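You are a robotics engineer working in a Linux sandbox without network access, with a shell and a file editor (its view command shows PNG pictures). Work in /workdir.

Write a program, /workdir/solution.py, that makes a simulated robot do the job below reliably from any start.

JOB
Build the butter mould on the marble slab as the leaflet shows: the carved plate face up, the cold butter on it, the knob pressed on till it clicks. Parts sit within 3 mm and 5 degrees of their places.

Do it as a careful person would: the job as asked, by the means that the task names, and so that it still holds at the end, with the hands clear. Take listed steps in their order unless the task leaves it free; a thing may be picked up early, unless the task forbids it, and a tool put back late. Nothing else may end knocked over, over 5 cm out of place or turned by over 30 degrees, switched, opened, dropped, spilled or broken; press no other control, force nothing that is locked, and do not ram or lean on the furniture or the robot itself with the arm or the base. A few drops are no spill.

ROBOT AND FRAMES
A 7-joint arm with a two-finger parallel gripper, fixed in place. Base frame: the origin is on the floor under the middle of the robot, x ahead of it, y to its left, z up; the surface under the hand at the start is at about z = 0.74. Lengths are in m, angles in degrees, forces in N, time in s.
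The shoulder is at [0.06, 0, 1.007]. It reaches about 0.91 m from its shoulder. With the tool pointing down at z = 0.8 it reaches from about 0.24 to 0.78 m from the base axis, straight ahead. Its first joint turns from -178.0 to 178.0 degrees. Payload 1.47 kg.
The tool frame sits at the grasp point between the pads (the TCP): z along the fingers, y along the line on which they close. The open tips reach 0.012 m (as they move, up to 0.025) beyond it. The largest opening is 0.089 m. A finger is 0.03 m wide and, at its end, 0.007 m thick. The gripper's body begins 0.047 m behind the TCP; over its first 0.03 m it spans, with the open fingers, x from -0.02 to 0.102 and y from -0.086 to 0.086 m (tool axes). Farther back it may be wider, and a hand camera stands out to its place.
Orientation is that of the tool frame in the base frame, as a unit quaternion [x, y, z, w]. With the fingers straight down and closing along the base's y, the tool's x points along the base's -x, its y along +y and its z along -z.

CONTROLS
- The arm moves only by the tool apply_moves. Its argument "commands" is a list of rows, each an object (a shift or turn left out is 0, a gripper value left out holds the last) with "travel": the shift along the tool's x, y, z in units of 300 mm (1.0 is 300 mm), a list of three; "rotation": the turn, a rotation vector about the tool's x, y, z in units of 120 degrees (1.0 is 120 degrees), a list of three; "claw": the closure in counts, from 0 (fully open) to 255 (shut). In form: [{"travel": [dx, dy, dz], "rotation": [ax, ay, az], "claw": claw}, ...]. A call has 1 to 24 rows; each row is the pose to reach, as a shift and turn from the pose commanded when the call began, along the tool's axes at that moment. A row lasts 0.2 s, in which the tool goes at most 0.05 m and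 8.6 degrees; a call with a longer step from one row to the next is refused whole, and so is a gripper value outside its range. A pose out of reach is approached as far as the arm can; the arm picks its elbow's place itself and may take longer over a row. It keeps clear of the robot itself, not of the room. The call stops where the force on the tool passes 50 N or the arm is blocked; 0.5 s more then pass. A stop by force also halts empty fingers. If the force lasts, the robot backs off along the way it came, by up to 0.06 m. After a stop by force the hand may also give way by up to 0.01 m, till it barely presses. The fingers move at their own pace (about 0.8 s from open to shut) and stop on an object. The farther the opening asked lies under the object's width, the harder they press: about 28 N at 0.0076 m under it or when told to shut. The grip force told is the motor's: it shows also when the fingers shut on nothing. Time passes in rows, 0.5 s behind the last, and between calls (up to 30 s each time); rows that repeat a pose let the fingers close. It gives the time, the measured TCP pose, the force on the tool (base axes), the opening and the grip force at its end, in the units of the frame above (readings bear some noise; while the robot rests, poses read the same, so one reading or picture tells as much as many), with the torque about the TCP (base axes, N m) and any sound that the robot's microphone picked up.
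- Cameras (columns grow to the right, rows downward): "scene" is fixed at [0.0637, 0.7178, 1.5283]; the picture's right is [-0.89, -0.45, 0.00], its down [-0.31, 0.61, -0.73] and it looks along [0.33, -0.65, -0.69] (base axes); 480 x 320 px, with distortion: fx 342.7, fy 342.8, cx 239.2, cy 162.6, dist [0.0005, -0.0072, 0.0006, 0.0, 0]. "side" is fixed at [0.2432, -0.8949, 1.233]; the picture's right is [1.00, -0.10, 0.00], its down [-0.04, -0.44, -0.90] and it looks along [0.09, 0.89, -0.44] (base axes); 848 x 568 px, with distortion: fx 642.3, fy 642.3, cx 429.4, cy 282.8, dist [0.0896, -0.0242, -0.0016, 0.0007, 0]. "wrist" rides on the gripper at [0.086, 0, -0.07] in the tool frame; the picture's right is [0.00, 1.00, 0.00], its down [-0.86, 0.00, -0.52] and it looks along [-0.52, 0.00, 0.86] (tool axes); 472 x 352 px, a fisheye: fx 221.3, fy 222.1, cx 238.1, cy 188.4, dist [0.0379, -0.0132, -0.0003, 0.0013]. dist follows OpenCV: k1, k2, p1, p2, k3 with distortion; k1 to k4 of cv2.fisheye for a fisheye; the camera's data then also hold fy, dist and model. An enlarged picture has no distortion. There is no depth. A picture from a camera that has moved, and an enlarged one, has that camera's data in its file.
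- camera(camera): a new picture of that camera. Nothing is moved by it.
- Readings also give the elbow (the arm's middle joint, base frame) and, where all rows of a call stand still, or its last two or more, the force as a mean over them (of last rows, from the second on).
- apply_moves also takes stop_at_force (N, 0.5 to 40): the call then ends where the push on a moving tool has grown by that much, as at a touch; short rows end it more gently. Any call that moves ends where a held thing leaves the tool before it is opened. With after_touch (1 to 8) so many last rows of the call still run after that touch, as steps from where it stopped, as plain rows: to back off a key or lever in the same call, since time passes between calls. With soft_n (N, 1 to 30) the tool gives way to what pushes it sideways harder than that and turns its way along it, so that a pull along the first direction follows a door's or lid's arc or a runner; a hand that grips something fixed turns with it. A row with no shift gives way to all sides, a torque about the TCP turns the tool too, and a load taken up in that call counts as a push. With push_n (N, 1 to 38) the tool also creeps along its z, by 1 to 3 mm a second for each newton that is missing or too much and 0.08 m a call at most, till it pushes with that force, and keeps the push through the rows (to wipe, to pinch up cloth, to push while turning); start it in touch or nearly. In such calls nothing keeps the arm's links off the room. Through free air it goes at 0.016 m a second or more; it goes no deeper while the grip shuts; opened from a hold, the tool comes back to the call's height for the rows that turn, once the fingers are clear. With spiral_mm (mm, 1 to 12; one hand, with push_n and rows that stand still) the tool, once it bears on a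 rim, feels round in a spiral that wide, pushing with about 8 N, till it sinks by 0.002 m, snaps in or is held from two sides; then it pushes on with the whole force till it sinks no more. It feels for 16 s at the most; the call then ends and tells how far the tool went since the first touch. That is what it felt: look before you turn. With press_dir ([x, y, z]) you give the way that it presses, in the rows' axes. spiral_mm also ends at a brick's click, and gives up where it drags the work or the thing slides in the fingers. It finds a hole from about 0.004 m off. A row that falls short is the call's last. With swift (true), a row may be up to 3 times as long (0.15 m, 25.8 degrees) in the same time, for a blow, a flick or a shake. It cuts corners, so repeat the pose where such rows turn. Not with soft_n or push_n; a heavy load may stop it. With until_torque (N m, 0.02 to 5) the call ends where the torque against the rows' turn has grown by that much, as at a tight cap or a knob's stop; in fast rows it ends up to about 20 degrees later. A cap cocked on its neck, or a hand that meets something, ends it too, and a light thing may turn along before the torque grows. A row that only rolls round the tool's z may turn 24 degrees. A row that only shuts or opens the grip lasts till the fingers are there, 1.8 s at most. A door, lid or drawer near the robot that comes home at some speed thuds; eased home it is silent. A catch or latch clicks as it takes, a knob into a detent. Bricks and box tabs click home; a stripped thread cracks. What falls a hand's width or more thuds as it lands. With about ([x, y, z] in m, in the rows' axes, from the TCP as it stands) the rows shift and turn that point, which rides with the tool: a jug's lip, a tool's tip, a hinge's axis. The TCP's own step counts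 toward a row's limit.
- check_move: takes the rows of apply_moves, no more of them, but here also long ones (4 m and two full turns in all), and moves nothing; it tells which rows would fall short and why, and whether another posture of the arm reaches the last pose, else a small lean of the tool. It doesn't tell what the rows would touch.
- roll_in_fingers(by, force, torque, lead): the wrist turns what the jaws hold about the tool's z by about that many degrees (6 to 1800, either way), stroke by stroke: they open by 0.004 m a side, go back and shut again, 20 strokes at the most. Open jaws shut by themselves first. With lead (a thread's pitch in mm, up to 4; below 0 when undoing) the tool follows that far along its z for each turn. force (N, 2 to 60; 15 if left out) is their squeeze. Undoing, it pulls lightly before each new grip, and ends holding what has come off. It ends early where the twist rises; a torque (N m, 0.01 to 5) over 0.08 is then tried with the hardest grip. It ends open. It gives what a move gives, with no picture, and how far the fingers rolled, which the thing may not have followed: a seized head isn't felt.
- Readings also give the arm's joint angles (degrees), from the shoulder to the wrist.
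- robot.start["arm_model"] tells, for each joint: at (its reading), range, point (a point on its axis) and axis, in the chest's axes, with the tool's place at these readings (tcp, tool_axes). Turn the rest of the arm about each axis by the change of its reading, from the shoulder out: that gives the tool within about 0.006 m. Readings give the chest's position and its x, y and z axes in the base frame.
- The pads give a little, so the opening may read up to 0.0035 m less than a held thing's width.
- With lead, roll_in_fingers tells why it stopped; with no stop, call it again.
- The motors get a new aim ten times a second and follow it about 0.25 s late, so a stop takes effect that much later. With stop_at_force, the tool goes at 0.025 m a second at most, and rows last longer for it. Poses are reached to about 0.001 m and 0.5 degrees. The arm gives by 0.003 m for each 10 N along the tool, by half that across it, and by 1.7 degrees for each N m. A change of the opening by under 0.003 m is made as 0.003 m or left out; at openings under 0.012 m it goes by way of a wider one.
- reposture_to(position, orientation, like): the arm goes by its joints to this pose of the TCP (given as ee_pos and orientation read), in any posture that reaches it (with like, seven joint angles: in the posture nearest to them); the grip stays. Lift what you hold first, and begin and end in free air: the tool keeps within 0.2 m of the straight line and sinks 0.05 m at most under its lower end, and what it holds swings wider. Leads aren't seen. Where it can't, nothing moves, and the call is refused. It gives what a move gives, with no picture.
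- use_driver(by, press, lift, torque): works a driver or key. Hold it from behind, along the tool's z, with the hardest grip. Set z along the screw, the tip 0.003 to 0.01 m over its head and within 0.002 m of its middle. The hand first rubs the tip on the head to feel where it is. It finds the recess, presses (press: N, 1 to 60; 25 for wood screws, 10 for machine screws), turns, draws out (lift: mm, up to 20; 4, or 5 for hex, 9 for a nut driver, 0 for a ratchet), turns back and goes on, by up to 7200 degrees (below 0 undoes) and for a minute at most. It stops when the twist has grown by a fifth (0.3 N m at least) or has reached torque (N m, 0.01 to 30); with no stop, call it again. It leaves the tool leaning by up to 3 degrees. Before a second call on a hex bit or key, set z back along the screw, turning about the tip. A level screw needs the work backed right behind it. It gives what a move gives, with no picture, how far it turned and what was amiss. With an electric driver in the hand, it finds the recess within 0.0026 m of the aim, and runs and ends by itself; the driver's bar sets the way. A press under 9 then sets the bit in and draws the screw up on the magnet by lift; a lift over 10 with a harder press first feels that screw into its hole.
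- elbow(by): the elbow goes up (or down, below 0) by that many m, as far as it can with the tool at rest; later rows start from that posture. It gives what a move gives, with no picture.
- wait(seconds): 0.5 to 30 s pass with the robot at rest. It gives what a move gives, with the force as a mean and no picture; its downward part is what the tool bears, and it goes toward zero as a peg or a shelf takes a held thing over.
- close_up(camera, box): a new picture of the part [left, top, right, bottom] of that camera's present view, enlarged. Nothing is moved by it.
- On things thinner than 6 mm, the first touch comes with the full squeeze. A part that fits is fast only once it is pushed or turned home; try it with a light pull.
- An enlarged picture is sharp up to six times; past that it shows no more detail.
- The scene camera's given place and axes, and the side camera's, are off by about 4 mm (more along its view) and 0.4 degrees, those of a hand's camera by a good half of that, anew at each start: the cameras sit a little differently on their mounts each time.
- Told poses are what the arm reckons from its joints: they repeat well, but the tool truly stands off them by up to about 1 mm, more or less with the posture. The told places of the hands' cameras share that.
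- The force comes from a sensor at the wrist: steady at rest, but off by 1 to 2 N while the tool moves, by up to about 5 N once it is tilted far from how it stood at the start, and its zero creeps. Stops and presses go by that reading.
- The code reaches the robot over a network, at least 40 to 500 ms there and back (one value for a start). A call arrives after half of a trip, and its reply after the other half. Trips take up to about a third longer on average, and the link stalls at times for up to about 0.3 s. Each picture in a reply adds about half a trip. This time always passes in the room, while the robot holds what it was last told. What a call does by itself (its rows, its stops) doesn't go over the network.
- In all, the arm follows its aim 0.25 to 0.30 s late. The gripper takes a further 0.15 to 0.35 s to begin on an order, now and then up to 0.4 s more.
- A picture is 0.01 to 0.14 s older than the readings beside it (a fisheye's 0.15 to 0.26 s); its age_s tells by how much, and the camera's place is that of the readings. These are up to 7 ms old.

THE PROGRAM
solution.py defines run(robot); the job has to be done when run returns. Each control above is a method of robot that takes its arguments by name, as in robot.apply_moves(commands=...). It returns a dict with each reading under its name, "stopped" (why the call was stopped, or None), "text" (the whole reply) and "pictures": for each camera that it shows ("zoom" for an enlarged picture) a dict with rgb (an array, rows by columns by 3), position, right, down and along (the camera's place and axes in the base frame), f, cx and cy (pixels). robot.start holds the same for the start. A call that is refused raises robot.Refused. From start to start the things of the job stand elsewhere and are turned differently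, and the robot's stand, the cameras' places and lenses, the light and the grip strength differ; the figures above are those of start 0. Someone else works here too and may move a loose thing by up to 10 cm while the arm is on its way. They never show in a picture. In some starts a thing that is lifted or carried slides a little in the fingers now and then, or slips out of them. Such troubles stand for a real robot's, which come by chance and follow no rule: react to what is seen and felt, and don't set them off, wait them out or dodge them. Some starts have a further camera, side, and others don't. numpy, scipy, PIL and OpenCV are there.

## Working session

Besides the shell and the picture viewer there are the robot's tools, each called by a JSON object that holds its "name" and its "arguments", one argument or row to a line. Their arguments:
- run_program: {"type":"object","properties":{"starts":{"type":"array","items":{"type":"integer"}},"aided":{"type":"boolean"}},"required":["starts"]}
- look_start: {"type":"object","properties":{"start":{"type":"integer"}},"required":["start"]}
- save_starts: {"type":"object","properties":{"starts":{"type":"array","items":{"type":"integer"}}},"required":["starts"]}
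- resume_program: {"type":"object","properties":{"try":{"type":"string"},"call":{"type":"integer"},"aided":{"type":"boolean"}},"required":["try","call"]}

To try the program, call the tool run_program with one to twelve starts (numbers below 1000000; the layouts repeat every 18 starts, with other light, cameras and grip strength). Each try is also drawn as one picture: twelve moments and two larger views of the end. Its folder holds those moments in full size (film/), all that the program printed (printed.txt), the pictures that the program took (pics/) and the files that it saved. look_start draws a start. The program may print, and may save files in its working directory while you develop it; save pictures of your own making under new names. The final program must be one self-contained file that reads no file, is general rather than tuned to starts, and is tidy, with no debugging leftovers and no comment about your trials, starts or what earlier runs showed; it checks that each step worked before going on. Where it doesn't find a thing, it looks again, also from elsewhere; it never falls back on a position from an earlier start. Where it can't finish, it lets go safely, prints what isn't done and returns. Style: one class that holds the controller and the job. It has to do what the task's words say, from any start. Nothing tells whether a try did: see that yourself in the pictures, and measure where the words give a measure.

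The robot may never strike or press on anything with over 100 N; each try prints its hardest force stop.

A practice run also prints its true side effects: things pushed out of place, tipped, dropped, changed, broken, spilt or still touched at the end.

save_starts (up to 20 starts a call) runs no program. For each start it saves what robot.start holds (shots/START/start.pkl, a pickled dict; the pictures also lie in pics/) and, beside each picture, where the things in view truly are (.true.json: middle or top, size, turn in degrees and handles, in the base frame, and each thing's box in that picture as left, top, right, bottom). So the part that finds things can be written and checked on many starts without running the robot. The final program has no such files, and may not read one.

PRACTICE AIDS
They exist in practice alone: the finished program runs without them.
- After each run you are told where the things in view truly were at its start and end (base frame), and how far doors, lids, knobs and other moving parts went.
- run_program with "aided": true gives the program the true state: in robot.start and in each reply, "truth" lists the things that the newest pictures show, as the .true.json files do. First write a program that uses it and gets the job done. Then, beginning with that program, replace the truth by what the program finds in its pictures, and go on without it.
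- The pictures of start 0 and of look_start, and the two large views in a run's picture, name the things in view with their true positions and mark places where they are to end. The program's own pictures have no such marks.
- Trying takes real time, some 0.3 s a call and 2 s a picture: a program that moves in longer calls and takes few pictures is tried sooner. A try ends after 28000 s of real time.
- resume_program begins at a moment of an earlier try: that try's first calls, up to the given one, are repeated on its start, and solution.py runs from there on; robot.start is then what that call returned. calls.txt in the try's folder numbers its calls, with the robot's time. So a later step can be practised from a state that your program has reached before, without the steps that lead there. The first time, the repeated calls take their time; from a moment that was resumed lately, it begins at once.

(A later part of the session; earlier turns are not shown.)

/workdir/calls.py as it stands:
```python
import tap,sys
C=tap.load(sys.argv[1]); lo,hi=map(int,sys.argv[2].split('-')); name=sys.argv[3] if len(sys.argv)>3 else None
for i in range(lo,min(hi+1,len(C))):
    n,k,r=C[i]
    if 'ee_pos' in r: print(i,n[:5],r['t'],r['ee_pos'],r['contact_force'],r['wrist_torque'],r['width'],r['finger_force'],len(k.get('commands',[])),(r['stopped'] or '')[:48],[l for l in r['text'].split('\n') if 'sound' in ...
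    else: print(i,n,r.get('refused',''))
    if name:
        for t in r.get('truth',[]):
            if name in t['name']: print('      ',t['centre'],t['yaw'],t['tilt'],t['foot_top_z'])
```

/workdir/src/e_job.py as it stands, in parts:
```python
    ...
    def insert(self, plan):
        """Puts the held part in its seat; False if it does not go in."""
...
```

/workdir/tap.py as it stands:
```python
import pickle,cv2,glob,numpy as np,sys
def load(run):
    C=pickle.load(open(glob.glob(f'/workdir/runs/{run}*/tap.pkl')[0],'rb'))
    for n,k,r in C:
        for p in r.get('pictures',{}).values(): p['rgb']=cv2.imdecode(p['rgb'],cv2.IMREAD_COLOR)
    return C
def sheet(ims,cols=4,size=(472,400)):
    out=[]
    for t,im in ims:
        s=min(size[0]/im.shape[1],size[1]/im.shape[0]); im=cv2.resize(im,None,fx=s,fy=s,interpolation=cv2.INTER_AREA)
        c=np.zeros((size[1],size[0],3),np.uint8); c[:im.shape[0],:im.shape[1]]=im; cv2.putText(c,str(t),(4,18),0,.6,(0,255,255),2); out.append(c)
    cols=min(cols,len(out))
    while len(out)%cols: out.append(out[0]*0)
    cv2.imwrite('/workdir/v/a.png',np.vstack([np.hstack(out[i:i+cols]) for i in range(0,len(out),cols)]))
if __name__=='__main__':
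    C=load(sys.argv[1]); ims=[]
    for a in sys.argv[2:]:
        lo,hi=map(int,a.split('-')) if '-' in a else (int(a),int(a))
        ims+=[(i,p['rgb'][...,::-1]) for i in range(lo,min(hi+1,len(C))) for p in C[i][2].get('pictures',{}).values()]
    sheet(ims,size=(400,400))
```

{"name": "run_program", "arguments": {
  "starts": [56,57,60],
  "aided": true
}}

```text
start 56: the program ran to its end; ended at 287 s after 138 calls; force stops 0; side effects: bm side is still touched; picture: runs/015_start56/film.png
truly, at the start (base frame, m): marble slab middle [0.529, -0.078, 0.761], turned 1.0 degrees; grooved side middle [0.486, 0.152, 0.773], turned 48.0 degrees; end board middle [0.599, 0.105, 0.773], turned -93.0 degrees; brass staple middle [0.551, -0.228, 0.752], turned 72.0 degrees; grooved side middle [0.439, 0.324, 0.773], turned 134.0 degrees; end board middle [0.575, 0.029, 0.773], turned -85.0 degrees; brass staple middle [0.654, -0.346, 0.752], turned -125.0 degrees; carved plate middle [0.445, -0.333, 0.746], turned 30.0 degrees; cold butter middle [0.411, -0.55, 0.766], turned 46.0 degrees; pressing block middle [0.544, -0.338, 0.756], turned -89.0 degrees; wooden knob middle [0.363, -0.231, 0.757], turned 168.0 degrees; leaflet middle [0.846, -0.01, 0.873], turned -83.0 degrees
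truly, at the end (base frame, m): marble slab middle [0.529, -0.078, 0.761], turned 1.0 degrees; grooved side middle [0.53, -0.043, 0.889], turned 1.0 degrees; end board middle [0.599, 0.105, 0.773], turned -93.0 degrees; brass staple middle [0.551, -0.228, 0.752], turned 72.0 degrees; grooved side middle [0.439, 0.324, 0.773], turned 134.0 degrees; end board middle [0.575, 0.029, 0.773], turned -85.0 degrees; brass staple middle [0.654, -0.346, 0.752], turned -125.0 degrees; carved plate middle [0.53, -0.079, 0.77], turned 1.0 degrees; cold butter middle [0.533, -0.079, 0.797], turned -179.0 degrees; pressing block middle [0.544, -0.338, 0.756], turned -89.0 degrees; wooden knob middle [0.363, -0.231, 0.757], turned 168.0 degrees; leaflet middle [0.846, -0.01, 0.873], turned -83.0 degrees
Not done: side, side, end, end, staple, staple, block, knob (the side does not go in).

start 57: the program ran to its end; ended at 292 s after 154 calls; force stops 0; side effects: bm side is still touched; picture: runs/015_start57/film.png
truly, at the start (base frame, m): marble slab middle [0.446, 0.06, 0.761], turned 176.0 degrees; grooved side middle [0.332, 0.28, 0.773], turned 81.0 degrees; end board middle [0.563, 0.309, 0.773], turned -70.0 degrees; brass staple middle [0.411, -0.171, 0.752], turned -59.0 degrees; grooved side middle [0.577, 0.403, 0.773], turned 175.0 degrees; end board middle [0.458, 0.203, 0.773], turned -70.0 degrees; brass staple middle [0.343, -0.388, 0.756], turned -105.0 degrees; carved plate middle [0.31, -0.125, 0.746], turned 89.0 degrees; cold butter middle [0.669, -0.318, 0.761], turned 86.0 degrees; pressing block middle [0.538, -0.347, 0.756], turned 101.0 degrees; wooden knob middle [0.278, -0.237, 0.757], turned 69.0 degrees; leaflet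 middle [0.768, 0.017, 0.873], turned -77.0 degrees
truly, at the end (base frame, m): marble slab middle [0.446, 0.06, 0.761], turned 176.0 degrees; grooved side middle [0.332, 0.28, 0.773], turned 81.0 degrees; end board middle [0.563, 0.309, 0.773], turned -70.0 degrees; brass staple middle [0.411, -0.171, 0.752], turned -59.0 degrees; grooved side middle [0.444, 0.026, 0.894], turned 176.0 degrees; end board middle [0.458, 0.203, 0.773], turned -70.0 degrees; brass staple middle [0.343, -0.388, 0.756], turned -105.0 degrees; carved plate middle [0.446, 0.061, 0.77], turned 176.0 degrees; cold butter middle [0.448, 0.061, 0.797], turned 176.0 degrees; pressing block middle [0.538, -0.347, 0.756], turned 101.0 degrees; wooden knob middle [0.278, -0.237, 0.757], turned 69.0 degrees; leaflet middle [0.768, 0.017, 0.873], turned -77.0 degrees; staple rest middle [0.46, -0.36, 0.751], turned -90.0 degrees
Not done: side, side, end, end, staple, staple, block, knob (the side does not go in).

start 60: the program ran to its end; ended at 136 s after 76 calls; force stops 0; side effects: bm butter broken; bm butter is still touched; picture: runs/015_start60/film.png
truly, at the start (base frame, m): marble slab middle [0.514, -0.004, 0.761], turned 90.0 degrees; grooved side middle [0.547, 0.339, 0.773], turned 180.0 degrees; end board middle [0.475, 0.24, 0.773], turned -111.0 degrees; brass staple middle [0.344, -0.207, 0.752], turned 105.0 degrees; grooved side middle [0.342, 0.189, 0.773], turned 103.0 degrees; end board middle [0.467, 0.187, 0.773], turned -93.0 degrees; brass staple middle [0.637, -0.311, 0.752], turned 113.0 degrees; carved plate middle [0.525, -0.252, 0.746], turned -178.0 degrees; cold butter middle [0.35, -0.38, 0.766], turned 173.0 degrees;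 pressing block middle [0.36, -0.048, 0.756], turned -131.0 degrees; wooden knob middle [0.66, -0.14, 0.757], turned -30.0 degrees; butter tile middle [0.403, -0.369, 0.743], turned -103.0 degrees; staple rest middle [0.51, -0.41, 0.751], turned -90.0 degrees
truly, at the end (base frame, m): marble slab middle [0.514, -0.004, 0.761], turned 90.0 degrees; grooved side middle [0.547, 0.339, 0.773], turned 180.0 degrees; end board middle [0.475, 0.24, 0.773], turned -111.0 degrees; brass staple middle [0.344, -0.207, 0.752], turned 105.0 degrees; grooved side middle [0.342, 0.189, 0.773], turned 103.0 degrees; end board middle [0.467, 0.187, 0.773], turned -93.0 degrees; brass staple middle [0.637, -0.311, 0.752], turned 113.0 degrees; carved plate middle [0.515, -0.004, 0.77], turned -90.0 degrees; cold butter middle [0.342, -0.379, 0.766], turned 173.0 degrees; pressing block middle [0.36, -0.048, 0.756], turned -131.0 degrees; wooden knob middle [0.66, -0.14, 0.757], turned -30.0 degrees; butter tile middle [0.403, -0.369, 0.743], turned -103.0 degrees; staple rest middle [0.51, -0.41, 0.751], turned -90.0 degrees
Not done: butter, side, side, end, end, staple, staple, block, knob (the butter was lost).
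```

```bash
cd /workdir && for s in 56 57 60; do echo == $s; tail -n +4 runs/015_start$s/log.txt | cut -c1-170 | head -60; done; python3 calls.py 015_start60 60-76 butter
```

```text
== 56
  34 survey leaflet:0.69@0.841,-0.010 butter:0.92@0.411,-0.546 rest:0.88@0.560,-0.458 staple:0.87@0.550,-0.226 side:0.87@0.436,0.325 tile:0.86@0.425,-0.477 end:0.86@0.573
  34 PLAN plate 0.107 [0.00 0.00 25.12 180.00 0.00 0.00] 0.068 0 0
  38 refit plate 0.949 0.547 [-0.70 0.07 0.61 -0.01 0.02 0.12]
  40 refit plate 0.952 0.156 [0.07 -0.34 0.48 0.00 0.08 -0.01]
  42 at grasp [-0.03 -0.23 -0.06 -0.03 -0.21 0.15]
  43 grip 50 15.7
  47 sight 0.912 [-0.39 -0.37 -0.66 0.01 -0.02 0.06] 0.853 [0.36 -0.29 -0.27 0.00 0.07 0.08]
  50 sight 0.909 [0.12 0.07 -0.21 0.00 -0.02 0.04] 0.853 [0.23 -0.25 -0.05 0.01 0.03 0.06]
  52 stopped stopped in row 3: the force on the tool changed by [0.5282, -0.0772, 0.7893] [0.0, 0.1, 0.1]
  52 lowered 0.389 -0.466 [0.0, 0.1, 0.1] [-0.03, -0.04, 0.0]
  56   measure plate 0.946 [0.08 -0.04 24.04 -0.03 -0.08 -0.04]
  56 confirm plate [0.08 -0.04 0.04 -0.03 -0.08 -0.04]
  56 PLAN butter 0.152 [-0.00 -0.00 31.52 0.00 180.00 0.00] 0.065 0 180
  60 refit butter 0.925 0.925 [-1.06 -0.64 -1.56 0.31 -0.24 -0.05]
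  62 refit butter 0.932 0.932 [-0.07 0.04 0.08 0.20 -0.39 -0.04]
  63 at grasp [-0.30 0.13 0.10 0.08 -0.38 0.10]
  64 grip 44.9 5.4
  69 sight 0.805 [3.28 0.00 -5.42 -0.01 1.72 0.03] 0.9 [-0.37 0.20 0.09 0.00 0.00 0.08]
  72 sight 0.818 [-0.41 -0.03 -0.63 -0.00 0.69 0.04] 0.904 [0.10 -0.01 -0.08 0.01 0.00 -0.01]
  74 lowered 0.653 -2.15 [0.3, 0.2, -2.0] [-0.03, 0.03, 0.0]
  76 lowered 0.132 -2.03 [0.1, 0.0, -1.9] [0.0, 0.02, 0.0]
  80   measure butter 0.933 [1.72 -0.11 35.30 0.31 -0.06 -179.92]
  80 confirm butter [-1.72 0.11 -0.70 0.04 0.20 0.08]
  80 PLAN side 0.0384 [0.00 0.00 69.19 180.00 0.00 0.00] 0.036 0 0
  83 refit side 0.928 0.928 [-0.33 -0.46 0.44 0.04 0.01 0.05]
  85 refit side 0.923 0.923 [0.02 0.11 -0.27 0.03 -0.01 0.02]
  87 at grasp [0.17 0.61 -0.30 0.10 -0.09 0.01]
  88 grip 18 16
  92 sight 0.914 [-1.07 0.15 0.57 -0.03 1.12 0.18] 0.866 [-0.07 -0.12 -0.06 -0.03 -0.00 -0.14]
  95 sight 0.903 [-0.14 -0.20 -0.25 0.01 -0.11 -0.13] 0.878 [0.21 0.06 -0.07 -0.03 -0.00 -0.00]
  97 stopped stopped in row 14: the force on the tool changed b [0.5274, -0.0417, 0.8424] [-1.2, 0.2, -1.4]
  97 lowered 0.408 10.1 [-1.2, 0.2, -1.4] [-0.03, 0.03, -0.01]
  98 stopped stopped in row 3: the force on the tool changed by [0.5279, -0.0418, 0.8416] [-0.6, 0.2, 0.2]
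  98 lowered 0.309 9.31 [-0.6, 0.2, 0.2] [-0.03, 0.04, -0.02]
 100 stopped stopped in row 13: the force on the tool changed b [0.5278, -0.0427, 0.8487] [-0.8, -0.2, -1.5]
 100 lowered 0.253 16.4 [-0.8, -0.2, -1.5] [0.03, -0.04, -0.01]
 101 stopped stopped in row 4: the force on the tool changed by [0.528, -0.0417, 0.8418] [-0.6, 0.2, -0.7]
 101 lowered 0.519 9.51 [-0.6, 0.2, -0.7] [0.01, 0.01, -0.02]
 103 stopped stopped in row 15: the force on the tool changed b [0.5275, -0.0422, 0.8427] [-0.7, -0.1, -1.1]
 103 lowered 0.297 10.4 [-0.7, -0.1, -1.1] [0.02, 0.01, 0.0]
 104 stopped stopped in row 3: the force on the tool changed by [0.5278, -0.0423, 0.8418] [-1.3, 0.0, 0.2]
 104 lowered 0.196 9.51 [-1.3, 0.0, 0.2] [-0.01, 0.15, -0.01]
 106 stopped stopped in row 13: the force on the tool changed b [0.5283, -0.043, 0.8498] [0.2, -0.1, -1.7]
 106 lowered 0.794 17.5 [0.2, -0.1, -1.7] [0.01, 0.02, 0.0]
 107 stopped stopped in row 3: the force on the tool changed by [0.5283, -0.0431, 0.8494] [-1.1, -0.2, -0.1]
 107 lowered 0.894 17.1 [-1.1, -0.2, -0.1] [0.02, -0.03, 0.0]
 110 sight 0.907 [-1.43 0.01 0.36 0.03 1.64 0.10] 0.789 [-0.15 -0.19 0.37 0.06 0.02 0.03]
 112 stopped stopped in row 12: the force on the tool changed b [0.5274, -0.0423, 0.8511] [-0.1, -0.3, -1.3]
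 112 lowered 0.274 18.7 [-0.1, -0.3, -1.3] [0.04, -0.03, -0.01]
 113 stopped stopped in row 3: the force on the tool changed by [0.5274, -0.0424, 0.8484] [-0.5, -0.3, -1.4]
 113 lowered 0.274 16 [-0.5, -0.3, -1.4] [0.04, -0.03, 0.0]
 115 stopped stopped in row 15: the force on the tool changed b [0.5273, -0.0424, 0.8427] [-0.4, -0.1, -1.0]
 115 lowered 0.174 10.3 [-0.4, -0.1, -1.0] [0.03, -0.04, 0.0]
 116 stopped stopped in row 4: the force on the tool changed by [0.5272, -0.0422, 0.8419] [-1.0, 0.2, 0.4]
 116 lowered 0.191 9.54 [-1.0, 0.2, 0.4] [-0.04, 0.03, -0.01]
 118 stopped stopped in row 13: the force on the tool changed b [0.5271, -0.0429, 0.8489] [-0.9, -0.1, -0.8]
 118 lowered 0.437 16.5 [-0.9, -0.1, -0.8] [0.02, 0.01, 0.0]
 119 stopped stopped in row 4: the force on the tool changed by [0.5273, -0.0421, 0.8428] [-0.5, 0.0, -1.4]
 119 lowered 0.613 10.4 [-0.5, 0.0, -1.4] [0.01, 0.0, 0.0]
 121 stopped stopped in row 13: the force on the tool changed b [0.528, -0.0431, 0.8497] [0.3, -0.2, -1.2]
== 57
  34 survey leaflet:0.84@0.763,0.016 butter:0.87@0.666,-0.316 tile:0.87@0.357,-0.403 staple:0.84@0.410,-0.170 plate:0.84@0.310,-0.124 rest:0.84@0.460,-0.358 end:0.83@0.45
  34 PLAN plate 0.089 [-0.00 -0.00 25.12 0.00 180.00 0.00] 0.068 0 0
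  37 refit plate 0.946 0.944 [0.03 0.62 1.19 0.01 -0.01 0.09]
  39 refit plate 0.94 0.834 [0.11 0.21 0.11 -0.02 -0.01 -0.07]
  40 at grasp [0.14 -0.34 -0.22 0.04 -0.18 0.16]
  41 grip 50 15.5
  45 sight 0.902 [-0.47 -0.54 -0.48 0.03 0.04 0.13] 0.863 [-0.03 -0.04 -0.38 0.01 0.01 0.11]
  48 sight 0.909 [0.42 -0.28 0.06 0.01 0.04 -0.03] 0.845 [0.28 -0.11 0.08 -0.00 -0.01 -0.14]
  50 stopped stopped in row 3: the force on the tool changed by [0.4443, 0.0606, 0.7895] [-0.2, -0.2, -0.2]
  50 lowered 0.653 0.0313 [-0.2, -0.2, -0.2] [0.03, -0.04, 0.0]
  52 stopped stopped in row 3: the force on the tool changed by [0.445, 0.0606, 0.7894] [-0.3, -0.4, 0.7]
  52 lowered 0.548 -0.0688 [-0.3, -0.4, 0.7] [0.05, -0.09, -0.01]
  54 stopped stopped in row 3: the force on the tool changed by [0.4453, 0.0605, 0.7892] [-0.3, -0.1, 0.4]
  54 lowered 0.835 -0.269 [-0.3, -0.1, 0.4] [0.04, -0.06, 0.0]
  56 stopped stopped in row 3: the force on the tool changed by [0.4454, 0.0608, 0.7889] [0.0, 0.0, 0.4]
  56 lowered 0.935 -0.569 [0.0, 0.0, 0.4] [0.02, -0.05, 0.0]
  59 sight 0.882 [0.16 0.19 -0.38 -0.01 0.15 -0.09] 0.818 [0.16 -0.02 -0.09 -0.01 -0.00 0.04]
  61 stopped stopped in row 3: the force on the tool changed by [0.4452, 0.0605, 0.7891] [0.3, -0.3, 0.4]
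  61 lowered 0.598 -0.665 [0.3, -0.3, 0.4] [0.06, 0.0, 0.01]
  63 stopped stopped in row 3: the force on the tool changed by [0.4448, 0.0606, 0.7891] [0.1, -0.2, 0.5]
  63 lowered 0.335 -0.664 [0.1, -0.2, 0.5] [0.04, -0.01, 0.01]
  67   measure plate 0.952 [0.02 -0.01 23.96 -0.04 0.10 0.04]
  67 confirm plate [0.02 -0.01 -0.04 -0.04 0.10 0.04]
  67 PLAN butter 0.0935 [-0.00 -0.00 31.52 0.00 180.00 0.00] 0.065 0 0
  70 refit butter 0.914 0.561 [-0.34 -1.98 -1.76 -3.05 0.30 0.37]
  72 refit butter 0.915 0.214 [0.21 -0.00 -0.27 -0.09 -0.45 0.00]
  74 at grasp [0.47 -0.49 0.46 -0.02 0.06 0.00]
  75 grip 44 0.8
  80 sight 0.749 [0.90 -0.39 -5.01 0.05 1.54 0.11] 0.868 [-0.03 0.25 0.35 0.03 0.00 -0.03]
  83 sight 0.775 [-0.30 0.05 -0.45 -0.01 0.54 -0.02] 0.846 [-0.10 -0.27 -0.04 0.02 -0.00 -0.26]
  85 lowered 0.475 -3.03 [0.2, 0.1, -1.7] [0.01, 0.02, 0.0]
  87 lowered 0.495 -2.43 [0.5, -0.3, -1.5] [0.06, 0.06, 0.0]
  89 lowered 0.51 -2.23 [0.2, 0.2, -1.6] [0.0, 0.02, 0.0]
  91 lowered 0.195 -2.63 [0.2, -0.2, -1.8] [0.05, 0.02, 0.01]
  95   measure butter 0.929 [-1.50 -0.15 35.14 -0.09 0.20 -0.18]
  95 confirm butter [-1.50 -0.15 -0.86 -0.09 0.20 -0.18]
  95 PLAN side 0.0616 [-0.00 -0.00 69.19 0.00 180.00 0.00] 0.036 0 0
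  98 refit side 0.898 0.788 [-0.62 -0.25 -0.27 0.06 0.04 -0.02]
 100 refit side 0.904 0.548 [0.11 0.25 -0.35 0.05 0.01 0.04]
 102 at grasp [0.45 -0.05 0.08 -0.19 0.09 -0.18]
 103 grip 18 16
 108 sight 0.904 [0.78 -0.73 -0.96 0.20 -0.75 0.11] 0.843 [-0.43 0.20 0.32 0.07 0.01 -0.19]
 111 sight 0.908 [0.91 0.27 1.31 -0.01 -0.69 -0.07] 0.862 [0.07 0.13 0.17 0.07 0.01 -0.05]
 113 stopped stopped in row 12: the force on the tool changed b [0.4434, 0.0262, 0.8507] [0.5, 0.0, -1.2]
 113 lowered 0.849 17.8 [0.5, 0.0, -1.2] [0.03, 0.06, 0.0]
 114 stopped stopped in row 3: the force on the tool changed by [0.4423, 0.0264, 0.8487] [0.1, -0.6, 0.2]
 114 lowered 0.998 15.8 [0.1, -0.6, 0.2] [0.05, 0.12, 0.03]
 116 stopped stopped in row 13: the force on the tool changed b [0.444, 0.0254, 0.8502] [0.6, 0.1, 0.1]
 116 lowered 1.45 17.3 [0.6, 0.1, 0.1] [0.03, -0.02, 0.02]
 117 stopped stopped in row 3: the force on the tool changed by [0.4433, 0.0257, 0.8497] [-0.8, 0.3, 0.5]
 117 lowered 0.618 16.8 [-0.8, 0.3, 0.5] [0.03, 0.08, 0.02]
 119 stopped stopped in row 13: the force on the tool changed b [0.4424, 0.0263, 0.8486] [-0.3, 0.0, -0.5]
 119 lowered 0.473 15.7 [-0.3, 0.0, -0.5] [0.01, 0.16, 0.01]
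 120 stopped stopped in row 3: the force on the tool changed by [0.4424, 0.0262, 0.8482] [0.3, 0.0, -0.6]
 120 lowered 0.363 15.3 [0.3, 0.0, -0.6] [0.02, 0.1, 0.0]
 122 stopped stopped in row 13: the force on the tool changed b [0.4431, 0.0254, 0.8487] [-0.6, 0.3, -0.2]
 122 lowered 0.182 15.8 [-0.6, 0.3, -0.2] [-0.01, 0.0, 0.01]
 123 stopped stopped in row 3: the force on the tool changed by [0.4427, 0.0254, 0.8482] [-1.0, 0.2, 0.2]
 123 lowered 0.552 15.3 [-1.0, 0.2, 0.2] [-0.02, 0.03, -0.01]
 126 sight 0.908 [1.07 0.02 0.25 0.07 -1.08 0.08] 0.866 [-0.02 0.20 -0.02 0.04 0.00 0.06]
== 60
  34 survey leaflet:0.86@0.824,-0.076 butter:0.91@0.351,-0.381 side:0.87@0.545,0.337 rest:0.87@0.508,-0.410 block:0.86@0.359,-0.049 staple:0.86@0.636,-0.314 staple:0.86@0
  34 PLAN plate 0.105 [0.00 0.00 25.12 180.00 0.00 0.00] 0.068 0 0
  38 refit plate 0.952 0.863 [-0.16 -0.17 0.32 -0.01 -0.01 0.15]
  40 refit plate 0.934 0.778 [0.13 -0.01 0.02 -0.00 0.05 0.05]
  41 at grasp [0.09 0.04 0.09 -0.33 0.01 0.26]
  42 grip 50 12.3
  46 sight 0.904 [0.35 1.16 -4.59 -0.04 0.55 -0.03] 0.899 [0.41 0.27 0.16 -0.02 0.09 0.05]
  49 sight 0.922 [-0.23 -0.16 -0.50 -0.03 0.21 0.12] 0.914 [0.12 -0.15 -0.31 -0.01 0.05 0.03]
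  51 stopped stopped in row 3: the force on the tool changed by [0.5156, -0.0054, 0.7937] [-0.1, 0.3, 0.5]
  51 lowered 1.69 -0.35 [-0.1, 0.3, 0.5] [-0.11, 0.01, 0.0]
  53 stopped stopped in row 3: the force on the tool changed by [0.5148, -0.0053, 0.7936] [0.0, 0.2, 0.3]
  53 lowered 0.887 -0.45 [0.0, 0.2, 0.3] [-0.05, 0.02, 0.0]
  55 stopped stopped in row 3: the force on the tool changed by [0.5147, -0.0054, 0.7935] [0.2, 0.3, 0.3]
  55 lowered 0.642 -0.55 [0.2, 0.3, 0.3] [-0.04, -0.01, 0.0]
  57 stopped stopped in row 3: the force on the tool changed by [0.5142, -0.0054, 0.7936] [0.2, 0.2, 0.4]
  57 lowered 0.567 -0.448 [0.2, 0.2, 0.4] [-0.02, 0.05, 0.0]
  60 sight 0.958 [0.10 0.15 0.07 -0.03 0.31 0.09] 0.913 [-0.13 -0.07 -0.05 -0.01 0.03 -0.06]
  62 stopped stopped in row 3: the force on the tool changed by [0.5147, -0.0055, 0.7935] [0.0, 0.2, 0.4]
  62 lowered 0.358 -0.415 [0.0, 0.2, 0.4] [-0.08, 0.0, -0.02]
  66   measure plate 0.955 [-0.29 -0.03 23.48 -0.04 0.40 -0.22]
  66 confirm plate [-0.29 -0.03 -0.52 -0.04 0.40 -0.22]
  66 PLAN butter 0.078 [-0.00 -0.00 31.52 0.00 180.00 0.00] 0.065 0 180
  69 refit butter 0.931 0.931 [0.25 0.10 -1.16 -0.02 -0.21 0.02]
  71 refit butter 0.924 0.924 [0.48 -0.11 -0.24 -0.06 -0.48 -0.07]
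  73 at grasp [-0.06 -0.15 0.01 0.18 -0.09 0.08]
  74 grip 45.5 3
  75 stopped stopped in row 5: the held thing left the tool; th [0.3479, -0.3802, 0.7959] [0.0, -0.1, 0.1]
  76 stopped stopped in row 1: the held thing left the tool; th [0.3479, -0.38, 0.8064] [0.2, 0.0, -0.1]
cpu 23
60 close_up 
       [0.35, -0.38, 0.766] 173.0 6 [0.74, 0.792]
       [0.403, -0.369, 0.743] -103.0 0 [0.74, 0.746]
61 apply 111.3 [0.5144, -0.0053, 0.7962] [0.1, 0.2, -0.5] [-0.04, 0.02, -0.01] 0.05 12.6 2  []
       [0.35, -0.38, 0.766] 173.0 6 [0.74, 0.792]
       [0.403, -0.369, 0.743] -103.0 0 [0.74, 0.746]
62 apply 112.7 [0.5147, -0.0055, 0.7935] [0.0, 0.2, 0.4] [-0.08, 0.0, -0.02] 0.05 12.3 3 stopped in row 3: the force on the tool changed  []
       [0.35, -0.38, 0.766] 173.0 6 [0.74, 0.792]
       [0.403, -0.369, 0.743] -103.0 0 [0.74, 0.746]
63 apply 114.3 [0.5147, -0.0055, 0.7935] [0.1, 0.2, 0.1] [-0.04, 0.02, -0.01] 0.0585 0.0 2  []
       [0.35, -0.38, 0.766] 173.0 6 [0.74, 0.792]
       [0.403, -0.369, 0.743] -103.0 0 [0.74, 0.746]
64 apply 116.2 [0.5147, -0.0054, 0.8288] [0.1, 0.1, -0.2] [-0.02, 0.01, -0.02] 0.0585 0.1 6  []
       [0.35, -0.38, 0.766] 173.0 6 [0.74, 0.792]
       [0.403, -0.369, 0.743] -103.0 0 [0.74, 0.746]
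65 camera 
       [0.35, -0.38, 0.766] 173.0 6 [0.74, 0.792]
       [0.403, -0.369, 0.743] -103.0 0 [0.74, 0.746]
66 close_up 
       [0.35, -0.38, 0.766] 173.0 6 [0.74, 0.792]
       [0.403, -0.369, 0.743] -103.0 0 [0.74, 0.746]
67 apply 118.6 [0.5146, -0.0053, 0.8286] [0.1, 0.1, -0.2] [-0.02, 0.01, -0.01] 0.0645 0.0 2  []
       [0.35, -0.38, 0.766] 173.0 6 [0.74, 0.792]
       [0.403, -0.369, 0.743] -103.0 0 [0.74, 0.746]
68 apply 122.7 [0.3466, -0.3796, 0.8543] [0.3, 0.0, -0.2] [0.0, 0.03, -0.03] 0.0645 0.1 17  []
       [0.35, -0.38, 0.766] 173.0 6 [0.74, 0.792]
       [0.403, -0.369, 0.743] -103.0 0 [0.74, 0.746]
69 close_up 
       [0.35, -0.38, 0.766] 173.0 6 [0.74, 0.792]
       [0.403, -0.369, 0.743] -103.0 0 [0.74, 0.746]
70 apply 125.5 [0.3427, -0.3782, 0.8177] [0.3, 0.0, 0.1] [-0.02, 0.04, -0.02] 0.0645 0.1 4  []
       [0.35, -0.38, 0.766] 173.0 6 [0.74, 0.792]
       [0.403, -0.369, 0.743] -103.0 0 [0.74, 0.746]
71 close_up 
       [0.35, -0.38, 0.766] 173.0 6 [0.74, 0.792]
       [0.403, -0.369, 0.743] -103.0 0 [0.74, 0.746]
72 apply 127.1 [0.3434, -0.3792, 0.817] [0.4, 0.0, 0.2] [-0.01, 0.07, -0.02] 0.0645 0.0 2  []
       [0.35, -0.38, 0.766] 173.0 6 [0.74, 0.792]
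       [0.403, -0.369, 0.743] -103.0 0 [0.74, 0.746]
73 apply 130.3 [0.3472, -0.3797, 0.7756] [0.1, -0.1, 0.4] [-0.01, 0.03, -0.02] 0.0645 0.2 12  []
       [0.35, -0.38, 0.766] 173.0 6 [0.74, 0.792]
       [0.403, -0.369, 0.743] -103.0 0 [0.74, 0.746]
74 apply 131.8 [0.347, -0.3797, 0.7756] [0.1, -0.3, 0.5] [-0.02, 0.04, -0.02] 0.0455 3.0 2  []
       [0.35, -0.38, 0.766] 173.0 6 [0.74, 0.792]
       [0.403, -0.369, 0.743] -103.0 0 [0.74, 0.746]
75 apply 135.0 [0.3479, -0.3802, 0.7959] [0.0, -0.1, 0.1] [-0.02, 0.0, -0.02] 0.0435 0.1 5 stopped in row 5: the held thing left the tool;  []
       [0.343, -0.379, 0.766] 173.0 5 [0.74, 0.791]
       [0.403, -0.369, 0.743] -103.0 0 [0.74, 0.746]
76 apply 135.8 [0.3479, -0.38, 0.8064] [0.2, 0.0, -0.1] [-0.04, 0.06, -0.03] 0.0435 0.1 7 stopped in row 1: the held thing left the tool;  []
       [0.342, -0.38, 0.766] 173.0 5 [0.74, 0.791]
       [0.403, -0.369, 0.743] -103.0 0 [0.74, 0.746]
```

```bash
cd /workdir && python3 calls.py 015_start57 73-93 | cut -c1-150; python3 calls.py 015_start56 63-78 | cut -c1-150; python3 - <<'E'
import tap
for r in ('015_start56','015_start57','015_start60'):
    C=tap.load(r); print([t for t in C[0][2]['truth'] if 'cold' in t['name']])
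C=tap.load('015_start60')
for i in (74,75,76): print(C[i][1], C[i][2]['text'][:600])
E
cat runs/015_start60/printed.txt
```

```text
73 apply 132.7 [0.6685, -0.3163, 0.8125] [0.0, -0.1, 0.2] [0.03, -0.01, 0.0] 0.0652 0.0 2  []
74 apply 135.9 [0.6686, -0.3168, 0.77] [-0.1, 0.0, 0.3] [0.01, -0.02, 0.01] 0.0652 0.0 12  []
75 apply 138.2 [0.6687, -0.3167, 0.7706] [-0.4, 0.2, 0.9] [0.01, -0.02, 0.01] 0.044 0.8 2  []
76 apply 140.0 [0.6685, -0.3165, 0.7901] [-0.1, 0.0, -1.8] [0.02, -0.02, 0.0] 0.0452 3.1 5  []
77 apply 144.9 [0.518, 0.006, 0.8567] [0.3, -0.2, -1.6] [0.06, 0.02, 0.0] 0.0452 4.1 20  []
78 apply 147.3 [0.4453, 0.0611, 0.8307] [0.2, 0.3, -1.5] [-0.03, 0.02, -0.01] 0.0452 3.6 8  []
79 camera 
80 close_up 
81 apply 150.2 [0.4468, 0.0602, 0.8151] [0.4, -0.2, -1.5] [0.05, 0.04, 0.0] 0.0452 3.8 5  []
82 camera 
83 close_up 
84 apply 152.6 [0.4475, 0.0609, 0.8145] [0.1, -0.2, -1.4] [0.04, 0.0, 0.0] 0.0452 3.3 2  []
85 apply 154.0 [0.4474, 0.0602, 0.8089] [0.2, 0.1, -1.7] [0.01, 0.02, 0.0] 0.0452 3.5 3  []
86 apply 155.4 [0.4471, 0.0603, 0.816] [0.1, -0.2, -1.8] [0.05, 0.0, 0.0] 0.0452 3.6 3  []
87 apply 156.9 [0.4476, 0.0611, 0.8095] [0.5, -0.3, -1.5] [0.06, 0.06, 0.0] 0.0452 3.7 3  []
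88 apply 158.3 [0.4473, 0.0609, 0.8164] [0.1, -0.2, -1.5] [0.05, 0.01, -0.01] 0.0452 3.3 3  []
89 apply 159.7 [0.4468, 0.0603, 0.8097] [0.2, 0.2, -1.6] [0.0, 0.02, 0.0] 0.0452 3.9 3  []
90 apply 161.2 [0.4476, 0.0611, 0.8153] [0.3, -0.1, -1.6] [0.05, 0.04, 0.01] 0.0452 3.3 3  []
91 apply 162.6 [0.4472, 0.0608, 0.8093] [0.2, -0.2, -1.8] [0.05, 0.02, 0.01] 0.0452 3.3 3  []
92 apply 164.6 [0.4472, 0.0608, 0.8094] [0.2, -0.2, 0.0] [0.05, 0.01, 0.0] 0.0552 0.1 2  []
93 apply 167.3 [0.447, 0.0606, 0.8692] [0.5, -0.2, -0.1] [0.05, 0.05, -0.01] 0.0552 0.1 9  []
63 apply 132.5 [0.4112, -0.55, 0.7756] [-0.1, -0.1, -0.3] [0.01, -0.03, -0.01] 0.0653 0.0 12  []
64 apply 134.4 [0.4112, -0.5502, 0.7759] [-0.1, -0.3, -0.3] [0.04, -0.02, 0.0] 0.0449 5.4 2  []
65 apply 136.4 [0.4109, -0.5499, 0.7959] [-0.4, -0.1, -1.9] [0.01, -0.07, -0.01] 0.0449 4.2 5  []
66 apply 141.3 [0.5425, -0.2095, 0.8616] [-0.4, 0.3, -1.8] [-0.05, -0.07, 0.01] 0.0449 4.9 20  []
67 apply 144.3 [0.5282, -0.077, 0.8317] [0.1, 0.0, -1.8] [-0.01, 0.01, 0.01] 0.0449 4.9 10  []
68 camera 
69 close_up 
70 apply 147.4 [0.5315, -0.0777, 0.8169] [0.1, 0.1, -2.3] [-0.01, 0.01, 0.0] 0.0449 4.6 5  []
71 camera 
72 close_up 
73 apply 150.0 [0.5319, -0.0777, 0.815] [-0.2, 0.2, -1.9] [-0.02, -0.04, 0.0] 0.0449 3.9 2  []
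74 apply 151.5 [0.5318, -0.0769, 0.8105] [0.3, 0.2, -2.0] [-0.03, 0.03, 0.0] 0.0449 4.2 3  []
75 apply 153.0 [0.5316, -0.0768, 0.817] [-0.3, 0.0, -2.1] [-0.02, -0.06, -0.01] 0.0449 4.5 3  []
76 apply 154.6 [0.5321, -0.0773, 0.8106] [0.1, 0.0, -1.9] [0.0, 0.02, 0.0] 0.0449 4.2 3  []
77 apply 156.3 [0.5321, -0.077, 0.8098] [0.2, 0.2, 0.1] [-0.04, 0.03, 0.01] 0.0547 0.1 2  []
78 apply 159.1 [0.5322, -0.0776, 0.8688] [0.1, 0.2, -0.3] [-0.03, 0.0, -0.01] 0.0547 0.1 9  []
[{'name': 'cold butter', 'centre': [0.411, -0.55, 0.766], 'size': [0.099, 0.047, 0.042], 'yaw': 46.0, 'tilt': 6, 'foot_top_z': [0.74, 0.793]}]
[{'name': 'cold butter', 'centre': [0.669, -0.318, 0.761], 'size': [0.099, 0.047, 0.042], 'yaw': 86.0, 'tilt': 0, 'foot_top_z': [0.74, 0.782]}]
[{'name': 'cold butter', 'centre': [0.35, -0.38, 0.766], 'size': [0.099, 0.047, 0.042], 'yaw': 173.0, 'tilt': 6, 'foot_top_z': [0.74, 0.792]}]
{'commands': [{'claw': 129}, {'claw': 129}]} t: 131.8
ee_pos: [0.347, -0.3797, 0.7756]
orientation: [0.997, -0.058, 0.047, 0.01]
contact_force: [0.1, -0.3, 0.5]
mean force: [0.1, -0.18, 0.43]
wrist_torque: [-0.02, 0.04, -0.02]
width: 0.0455
finger_force: 3.0
joint angles: [-39.2, 18.4, -13.9, 130.8, 16.6, 27.9, -60.1]
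elbow: [0.161, -0.0989, 1.269]
joints allow a turn about the tool's z of: [270.0, -170.0]
chest position: [-0.0002, -0.0001, 1.0069]
chest axes: [[1.0, 0.0, 0.0], [0.0, 1.0, 0.0], [0.0, 0.0, 1.0]]
{'commands': [{'travel': [0.00159556189639809, 0.00025398034622999466, -0.016588172111364763], 'rotation': [-4.589948271385915e-19, -3.4066988776913986e-18, -1.829072333601551e-19]}, {'travel': [0.00319112379279618, 0.0005079606924601743, -0.0331763442227299], 'rotation': [-4.589948271385915e-19, -3.4066988776913986e-18, -1.829072333601551e-19]}, {'travel': [0.00478668568919427, 0.0007619410386901689, -0.04976451633409503], 'rotation': [-4.589948271385915e-19, -3.4066988776913986e-18, -1.829072333601551e-19]}, {'travel': [0.00638224758559236, 0.0010159213849203486, -0.06635268844546016], 'rotation': [-4.589948271385915e-19, -3.4066988776913986e-18, -1.829072333601551e-19]}, {'travel': [0.00638224758559236, 0.0010159213849203486, -0.06635268844546016], 'rotation': [-4.589948271385915e-19, -3.4066988776913986e-18, -1.829072333601551e-19]}]} t: 135.0
ee_pos: [0.3479, -0.3802, 0.7959]
orientation: [0.997, -0.058, 0.047, 0.01]
contact_force: [0.0, -0.1, 0.1]
wrist_torque: [-0.02, 0.0, -0.02]
width: 0.0435
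finger_force: 0.1
joint angles: [-38.3, 15.6, -15.1, 130.6, 14.4, 30.8, -58.4]
elbow: [0.1508, -0.0899, 1.2761]
joints allow a turn about the tool's z of: [260.0, -170.0]
chest position: [-0.0002, -0.0001, 1.0069]
chest axes: [[1.0, 0.0, 0.0], [0.0, 1.0, 0.0], [0.0, 0.0, 1.0]]
stopped in row 5: the held thing left the tool; the commanded pose is now the measured one
{'commands': [{'travel': [0.004240159143594768, 0.000664011761971987, -0.04423673564801371], 'rotation': [-4.714681176778788e-19, -4.221387680861881e-18, 4.874020255832662e-19]}, {'travel': [0.008480318287189537, 0.0013280235239436038, -0.08847347129602742], 'rotation': [-4.714681176778788e-19, -4.221387680861881e-18, 4.874020255832662e-19]}, {'travel': [0.012720477430784305, 0.0019920352859154056, -0.1327102069440415], 'rotation': [-4.714681176778788e-19, -4.221387680861881e-18, 4.874020255832662e-19]}, {'travel': [0.016960636574379073, 0.0026560470478873928, -0.1769469425920552], 'rotation': [-4.714681176778788e-19, -4.221387680861881e-18, 4.874020255832662e-19]}, {'travel': [0.02120079571797403, 0.0033200588098591943, -0.2211836782400693], 'rotation': [-4.714681176778788e-19, -4.221387680861881e-18, 4.874020255832662e-19]}, {'travel': [0.025440954861568797, 0.003984070571830997, -0.265420413888083], 'rotation': [-4.714681176778788e-19, -4.221387680861881e-18, 4.874020255832662e-19]}, {'travel': [0.025440954861568797, 0.003984070571830997, -0.265420413888083], 'rotation': [-4.714681176778788e-19, -4.221387680861881e-18, 4.874020255832662e-19]}]} t: 135.8
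ee_pos: [0.3479, -0.38, 0.8064]
orientation: [0.997, -0.058, 0.047, 0.01]
contact_force: [0.2, 0.0, -0.1]
wrist_torque: [-0.04, 0.06, -0.03]
width: 0.0435
finger_force: 0.1
joint angles: [-38.0, 14.1, -15.6, 130.5, 13.4, 32.3, -57.5]
elbow: [0.1459, -0.0851, 1.2792]
joints allow a turn about the tool's z of: [260.0, -130.0]
chest position: [-0.0001, -0.0001, 1.0069]
chest axes: [[1.0, 0.0, -0.0001], [0.0, 1.0, 0.0], [0.0001, 0.0, 1.0]]
stopped in row 1: the held thing left the tool; the commanded pose is now the measured one
Not done: butter, side, side, end, end, staple, staple, block, knob (the butter was lost).
```

View /workdir/runs/015_start60/film.png

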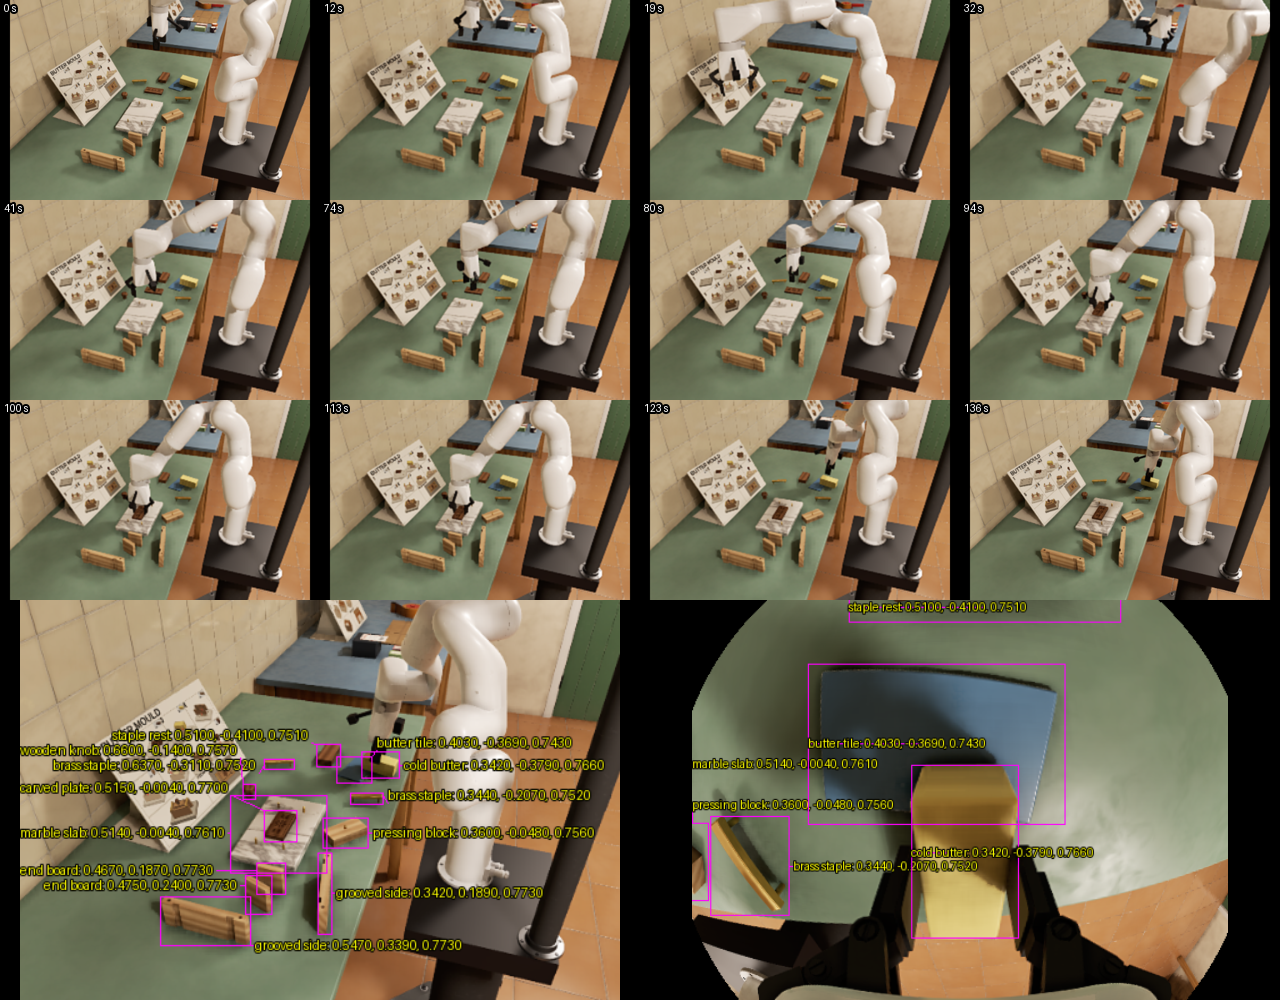

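```bash
cd /workdir && ls runs/015_start60/film runs/015_start60/pics | head -30; python3 - <<'E'
import tap,cv2,numpy as np
C=tap.load('015_start60')
ims=[(i,p['rgb'][...,::-1]) for i in (69,71,72,73,74,75,76) for k,p in C[i][2]['pictures'].items()]
print([(i,list(C[i][2]['pictures'])) for i in range(66,77)])
C=tap.load('015_start57')
ims+=[(i,p['rgb'][...,::-1]) for i in (79,80,94,95) for k,p in C[i][2]['pictures'].items()]
tap.sheet(ims,cols=3,size=(472,400))
E
grep -h butter runs/013*/log.txt runs/014*/log.txt | cut -c1-250
```

```text
runs/015_start60/film:
00_0s.png
01_12s.png
02_19s.png
03_32s.png
04_41s.png
05_74s.png
06_80s.png
07_94s.png
08_100s.png
09_113s.png
10_123s.png
11_136s.png

runs/015_start60/pics:
000_scene.json
000_scene.png
000_side.json
000_side.png
000_wrist.json
000_wrist.png
004_wrist.json
004_wrist.png
006_wrist.json
006_wrist.png
008_wrist.json
008_wrist.png
011_wrist.json
011_wrist.png
013_wrist.json
[(66, ['zoom']), (67, []), (68, []), (69, ['zoom']), (70, []), (71, ['zoom']), (72, []), (73, []), (74, []), (75, []), (76, [])]
butter deep=0 t=44 F=5
butter deep=0 t=47 F=3 | l20 [-0. -1.  4.] tilt 0
butter deep=0 t=46 F=4
butter deep=0 t=44 F=5
en st kn pl butter deep=1 t=453 F=1 | l20 [ 0. -0. 13.] tilt 1 | l90 [-1. -3. 77.] tilt 0 | out [-52. -29.   0.] tilt 0 | back [52. 29. -1.] tilt 0 | d20 [  1.   2. -61.] tilt 0 | d1 [ -2.  -8. -27.] tilt 0 STOP in row 7: the held thing left th h=-0 
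```

View /workdir/v/a.png

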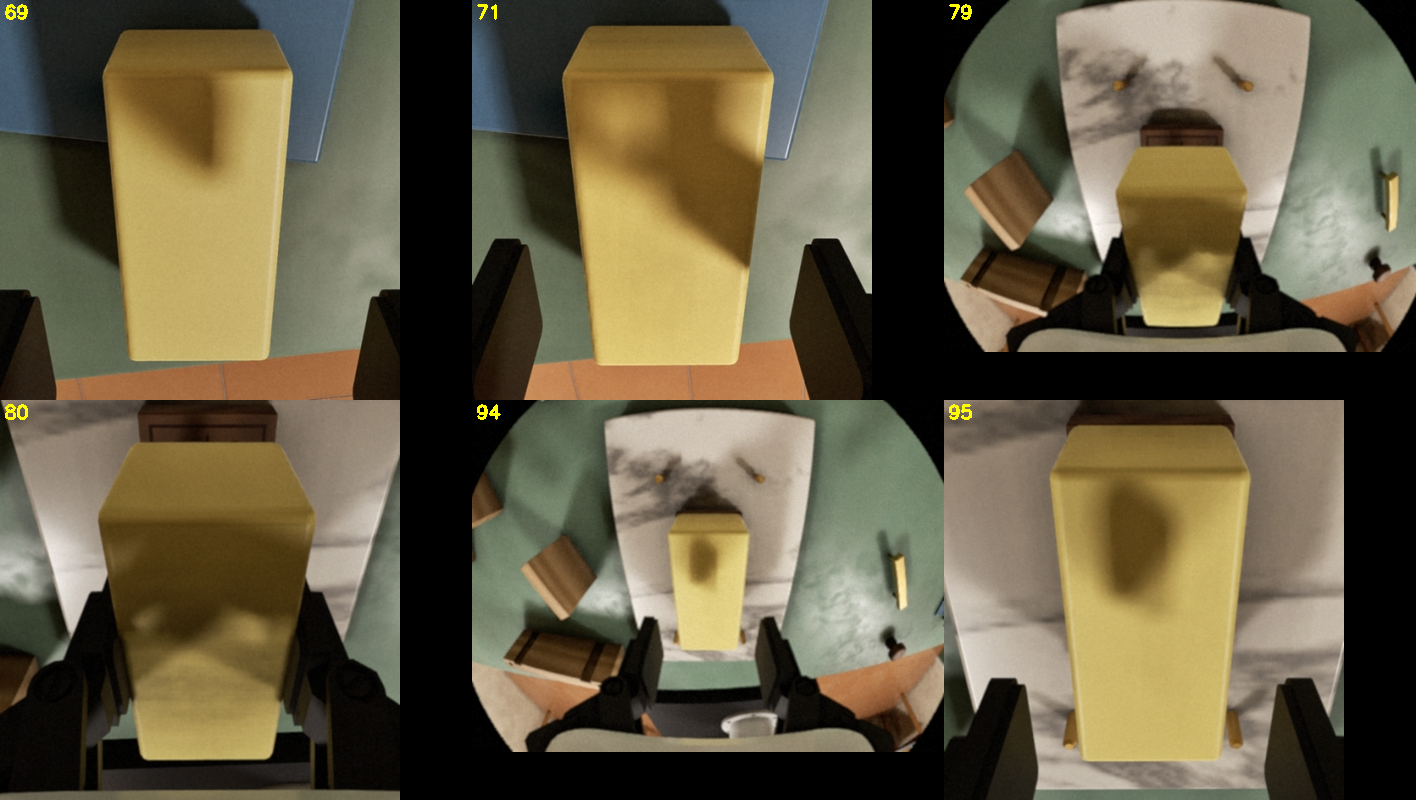

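```bash
cd /workdir && python3 - <<'E'
import cv2,numpy as np
a=cv2.imread('runs/015_start60/film.png')[720:1000,820:1110]
b=cv2.imread('runs/014_start59/film.png')[600:1000,640:1280]
cv2.imwrite('v/a.png',np.hstack([cv2.resize(a,(620,600),interpolation=cv2.INTER_CUBIC),cv2.resize(b,(960,600),interpolation=cv2.INTER_CUBIC)]))
E
python3 - <<'E'
import sys; sys.path.insert(0,'/workdir')
import tap
C=tap.load('014_start59')
for i,(n,k,r) in enumerate(C):
    if 'width' in r and 0.042<r['width']<0.0465: print(i,r['t'],r['ee_pos'],r['width'],r['finger_force'],r['contact_force'],k.get('commands',[{}])[0].get('claw'),(r['stopped'] or '')[:40],[ (t['centre'],t['size']) for t in r.get('truth',[]) if 'cold' in t['name']])
E
```

```text
101 220.1 [0.3515, -0.4538, 0.77] 0.0448 4.7 [0.0, 0.2, 0.6] 129  [([0.352, -0.453, 0.761], [0.099, 0.047, 0.042])]
102 222.2 [0.3522, -0.4539, 0.79] 0.0448 5.0 [0.1, -0.1, -1.7] None  [([0.352, -0.453, 0.781], [0.099, 0.047, 0.042])]
103 224.3 [0.3511, -0.4535, 0.8597] 0.0448 4.3 [0.1, -0.1, -1.8] None  [([0.352, -0.453, 0.851], [0.099, 0.047, 0.042])]
104 227.0 [0.3771, -0.399, 0.8603] 0.0448 4.5 [0.0, 0.1, -1.6] None  [([0.377, -0.398, 0.851], [0.099, 0.047, 0.042])]
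105 229.7 [0.351, -0.454, 0.8599] 0.0448 4.5 [0.2, 0.2, -1.6] None  [([0.351, -0.453, 0.851], [0.099, 0.047, 0.042])]
106 231.7 [0.3518, -0.4538, 0.79] 0.0448 4.4 [0.0, 0.2, -1.7] None  [([0.352, -0.453, 0.781], [0.099, 0.047, 0.042])]
107 233.6 [0.3517, -0.454, 0.7705] 0.0448 4.4 [0.3, 0.2, -1.9] None  [([0.352, -0.453, 0.762], [0.099, 0.047, 0.042])]
206 452.9 [0.3512, -0.4526, 0.7697] 0.0448 1.0 [0.0, 0.3, 0.1] 129 stopped in row 2: the held thing left th [([0.351, -0.453, 0.761], [0.099, 0.047, 0.042])]
207 454.9 [0.3514, -0.4529, 0.7897] 0.0448 1.0 [0.5, 0.4, -1.7] None  [([0.351, -0.453, 0.768], [0.099, 0.047, 0.042])]
208 457.0 [0.351, -0.4524, 0.8599] 0.0445 0.1 [0.1, 0.6, 0.2] None  [([0.348, -0.454, 0.761], [0.099, 0.047, 0.042])]
209 459.7 [0.3762, -0.3979, 0.8599] 0.0445 0.0 [0.2, 0.4, 0.3] None  [([0.348, -0.454, 0.761], [0.099, 0.047, 0.042])]
210 462.4 [0.3511, -0.4525, 0.8593] 0.0445 0.0 [0.1, 0.5, 0.1] None  [([0.348, -0.454, 0.761], [0.099, 0.047, 0.042])]
211 465.2 [0.3519, -0.455, 0.7974] 0.0456 6.2 [-1.0, 0.8, 12.8] None  [([0.351, -0.456, 0.76], [0.099, 0.047, 0.042])]
```

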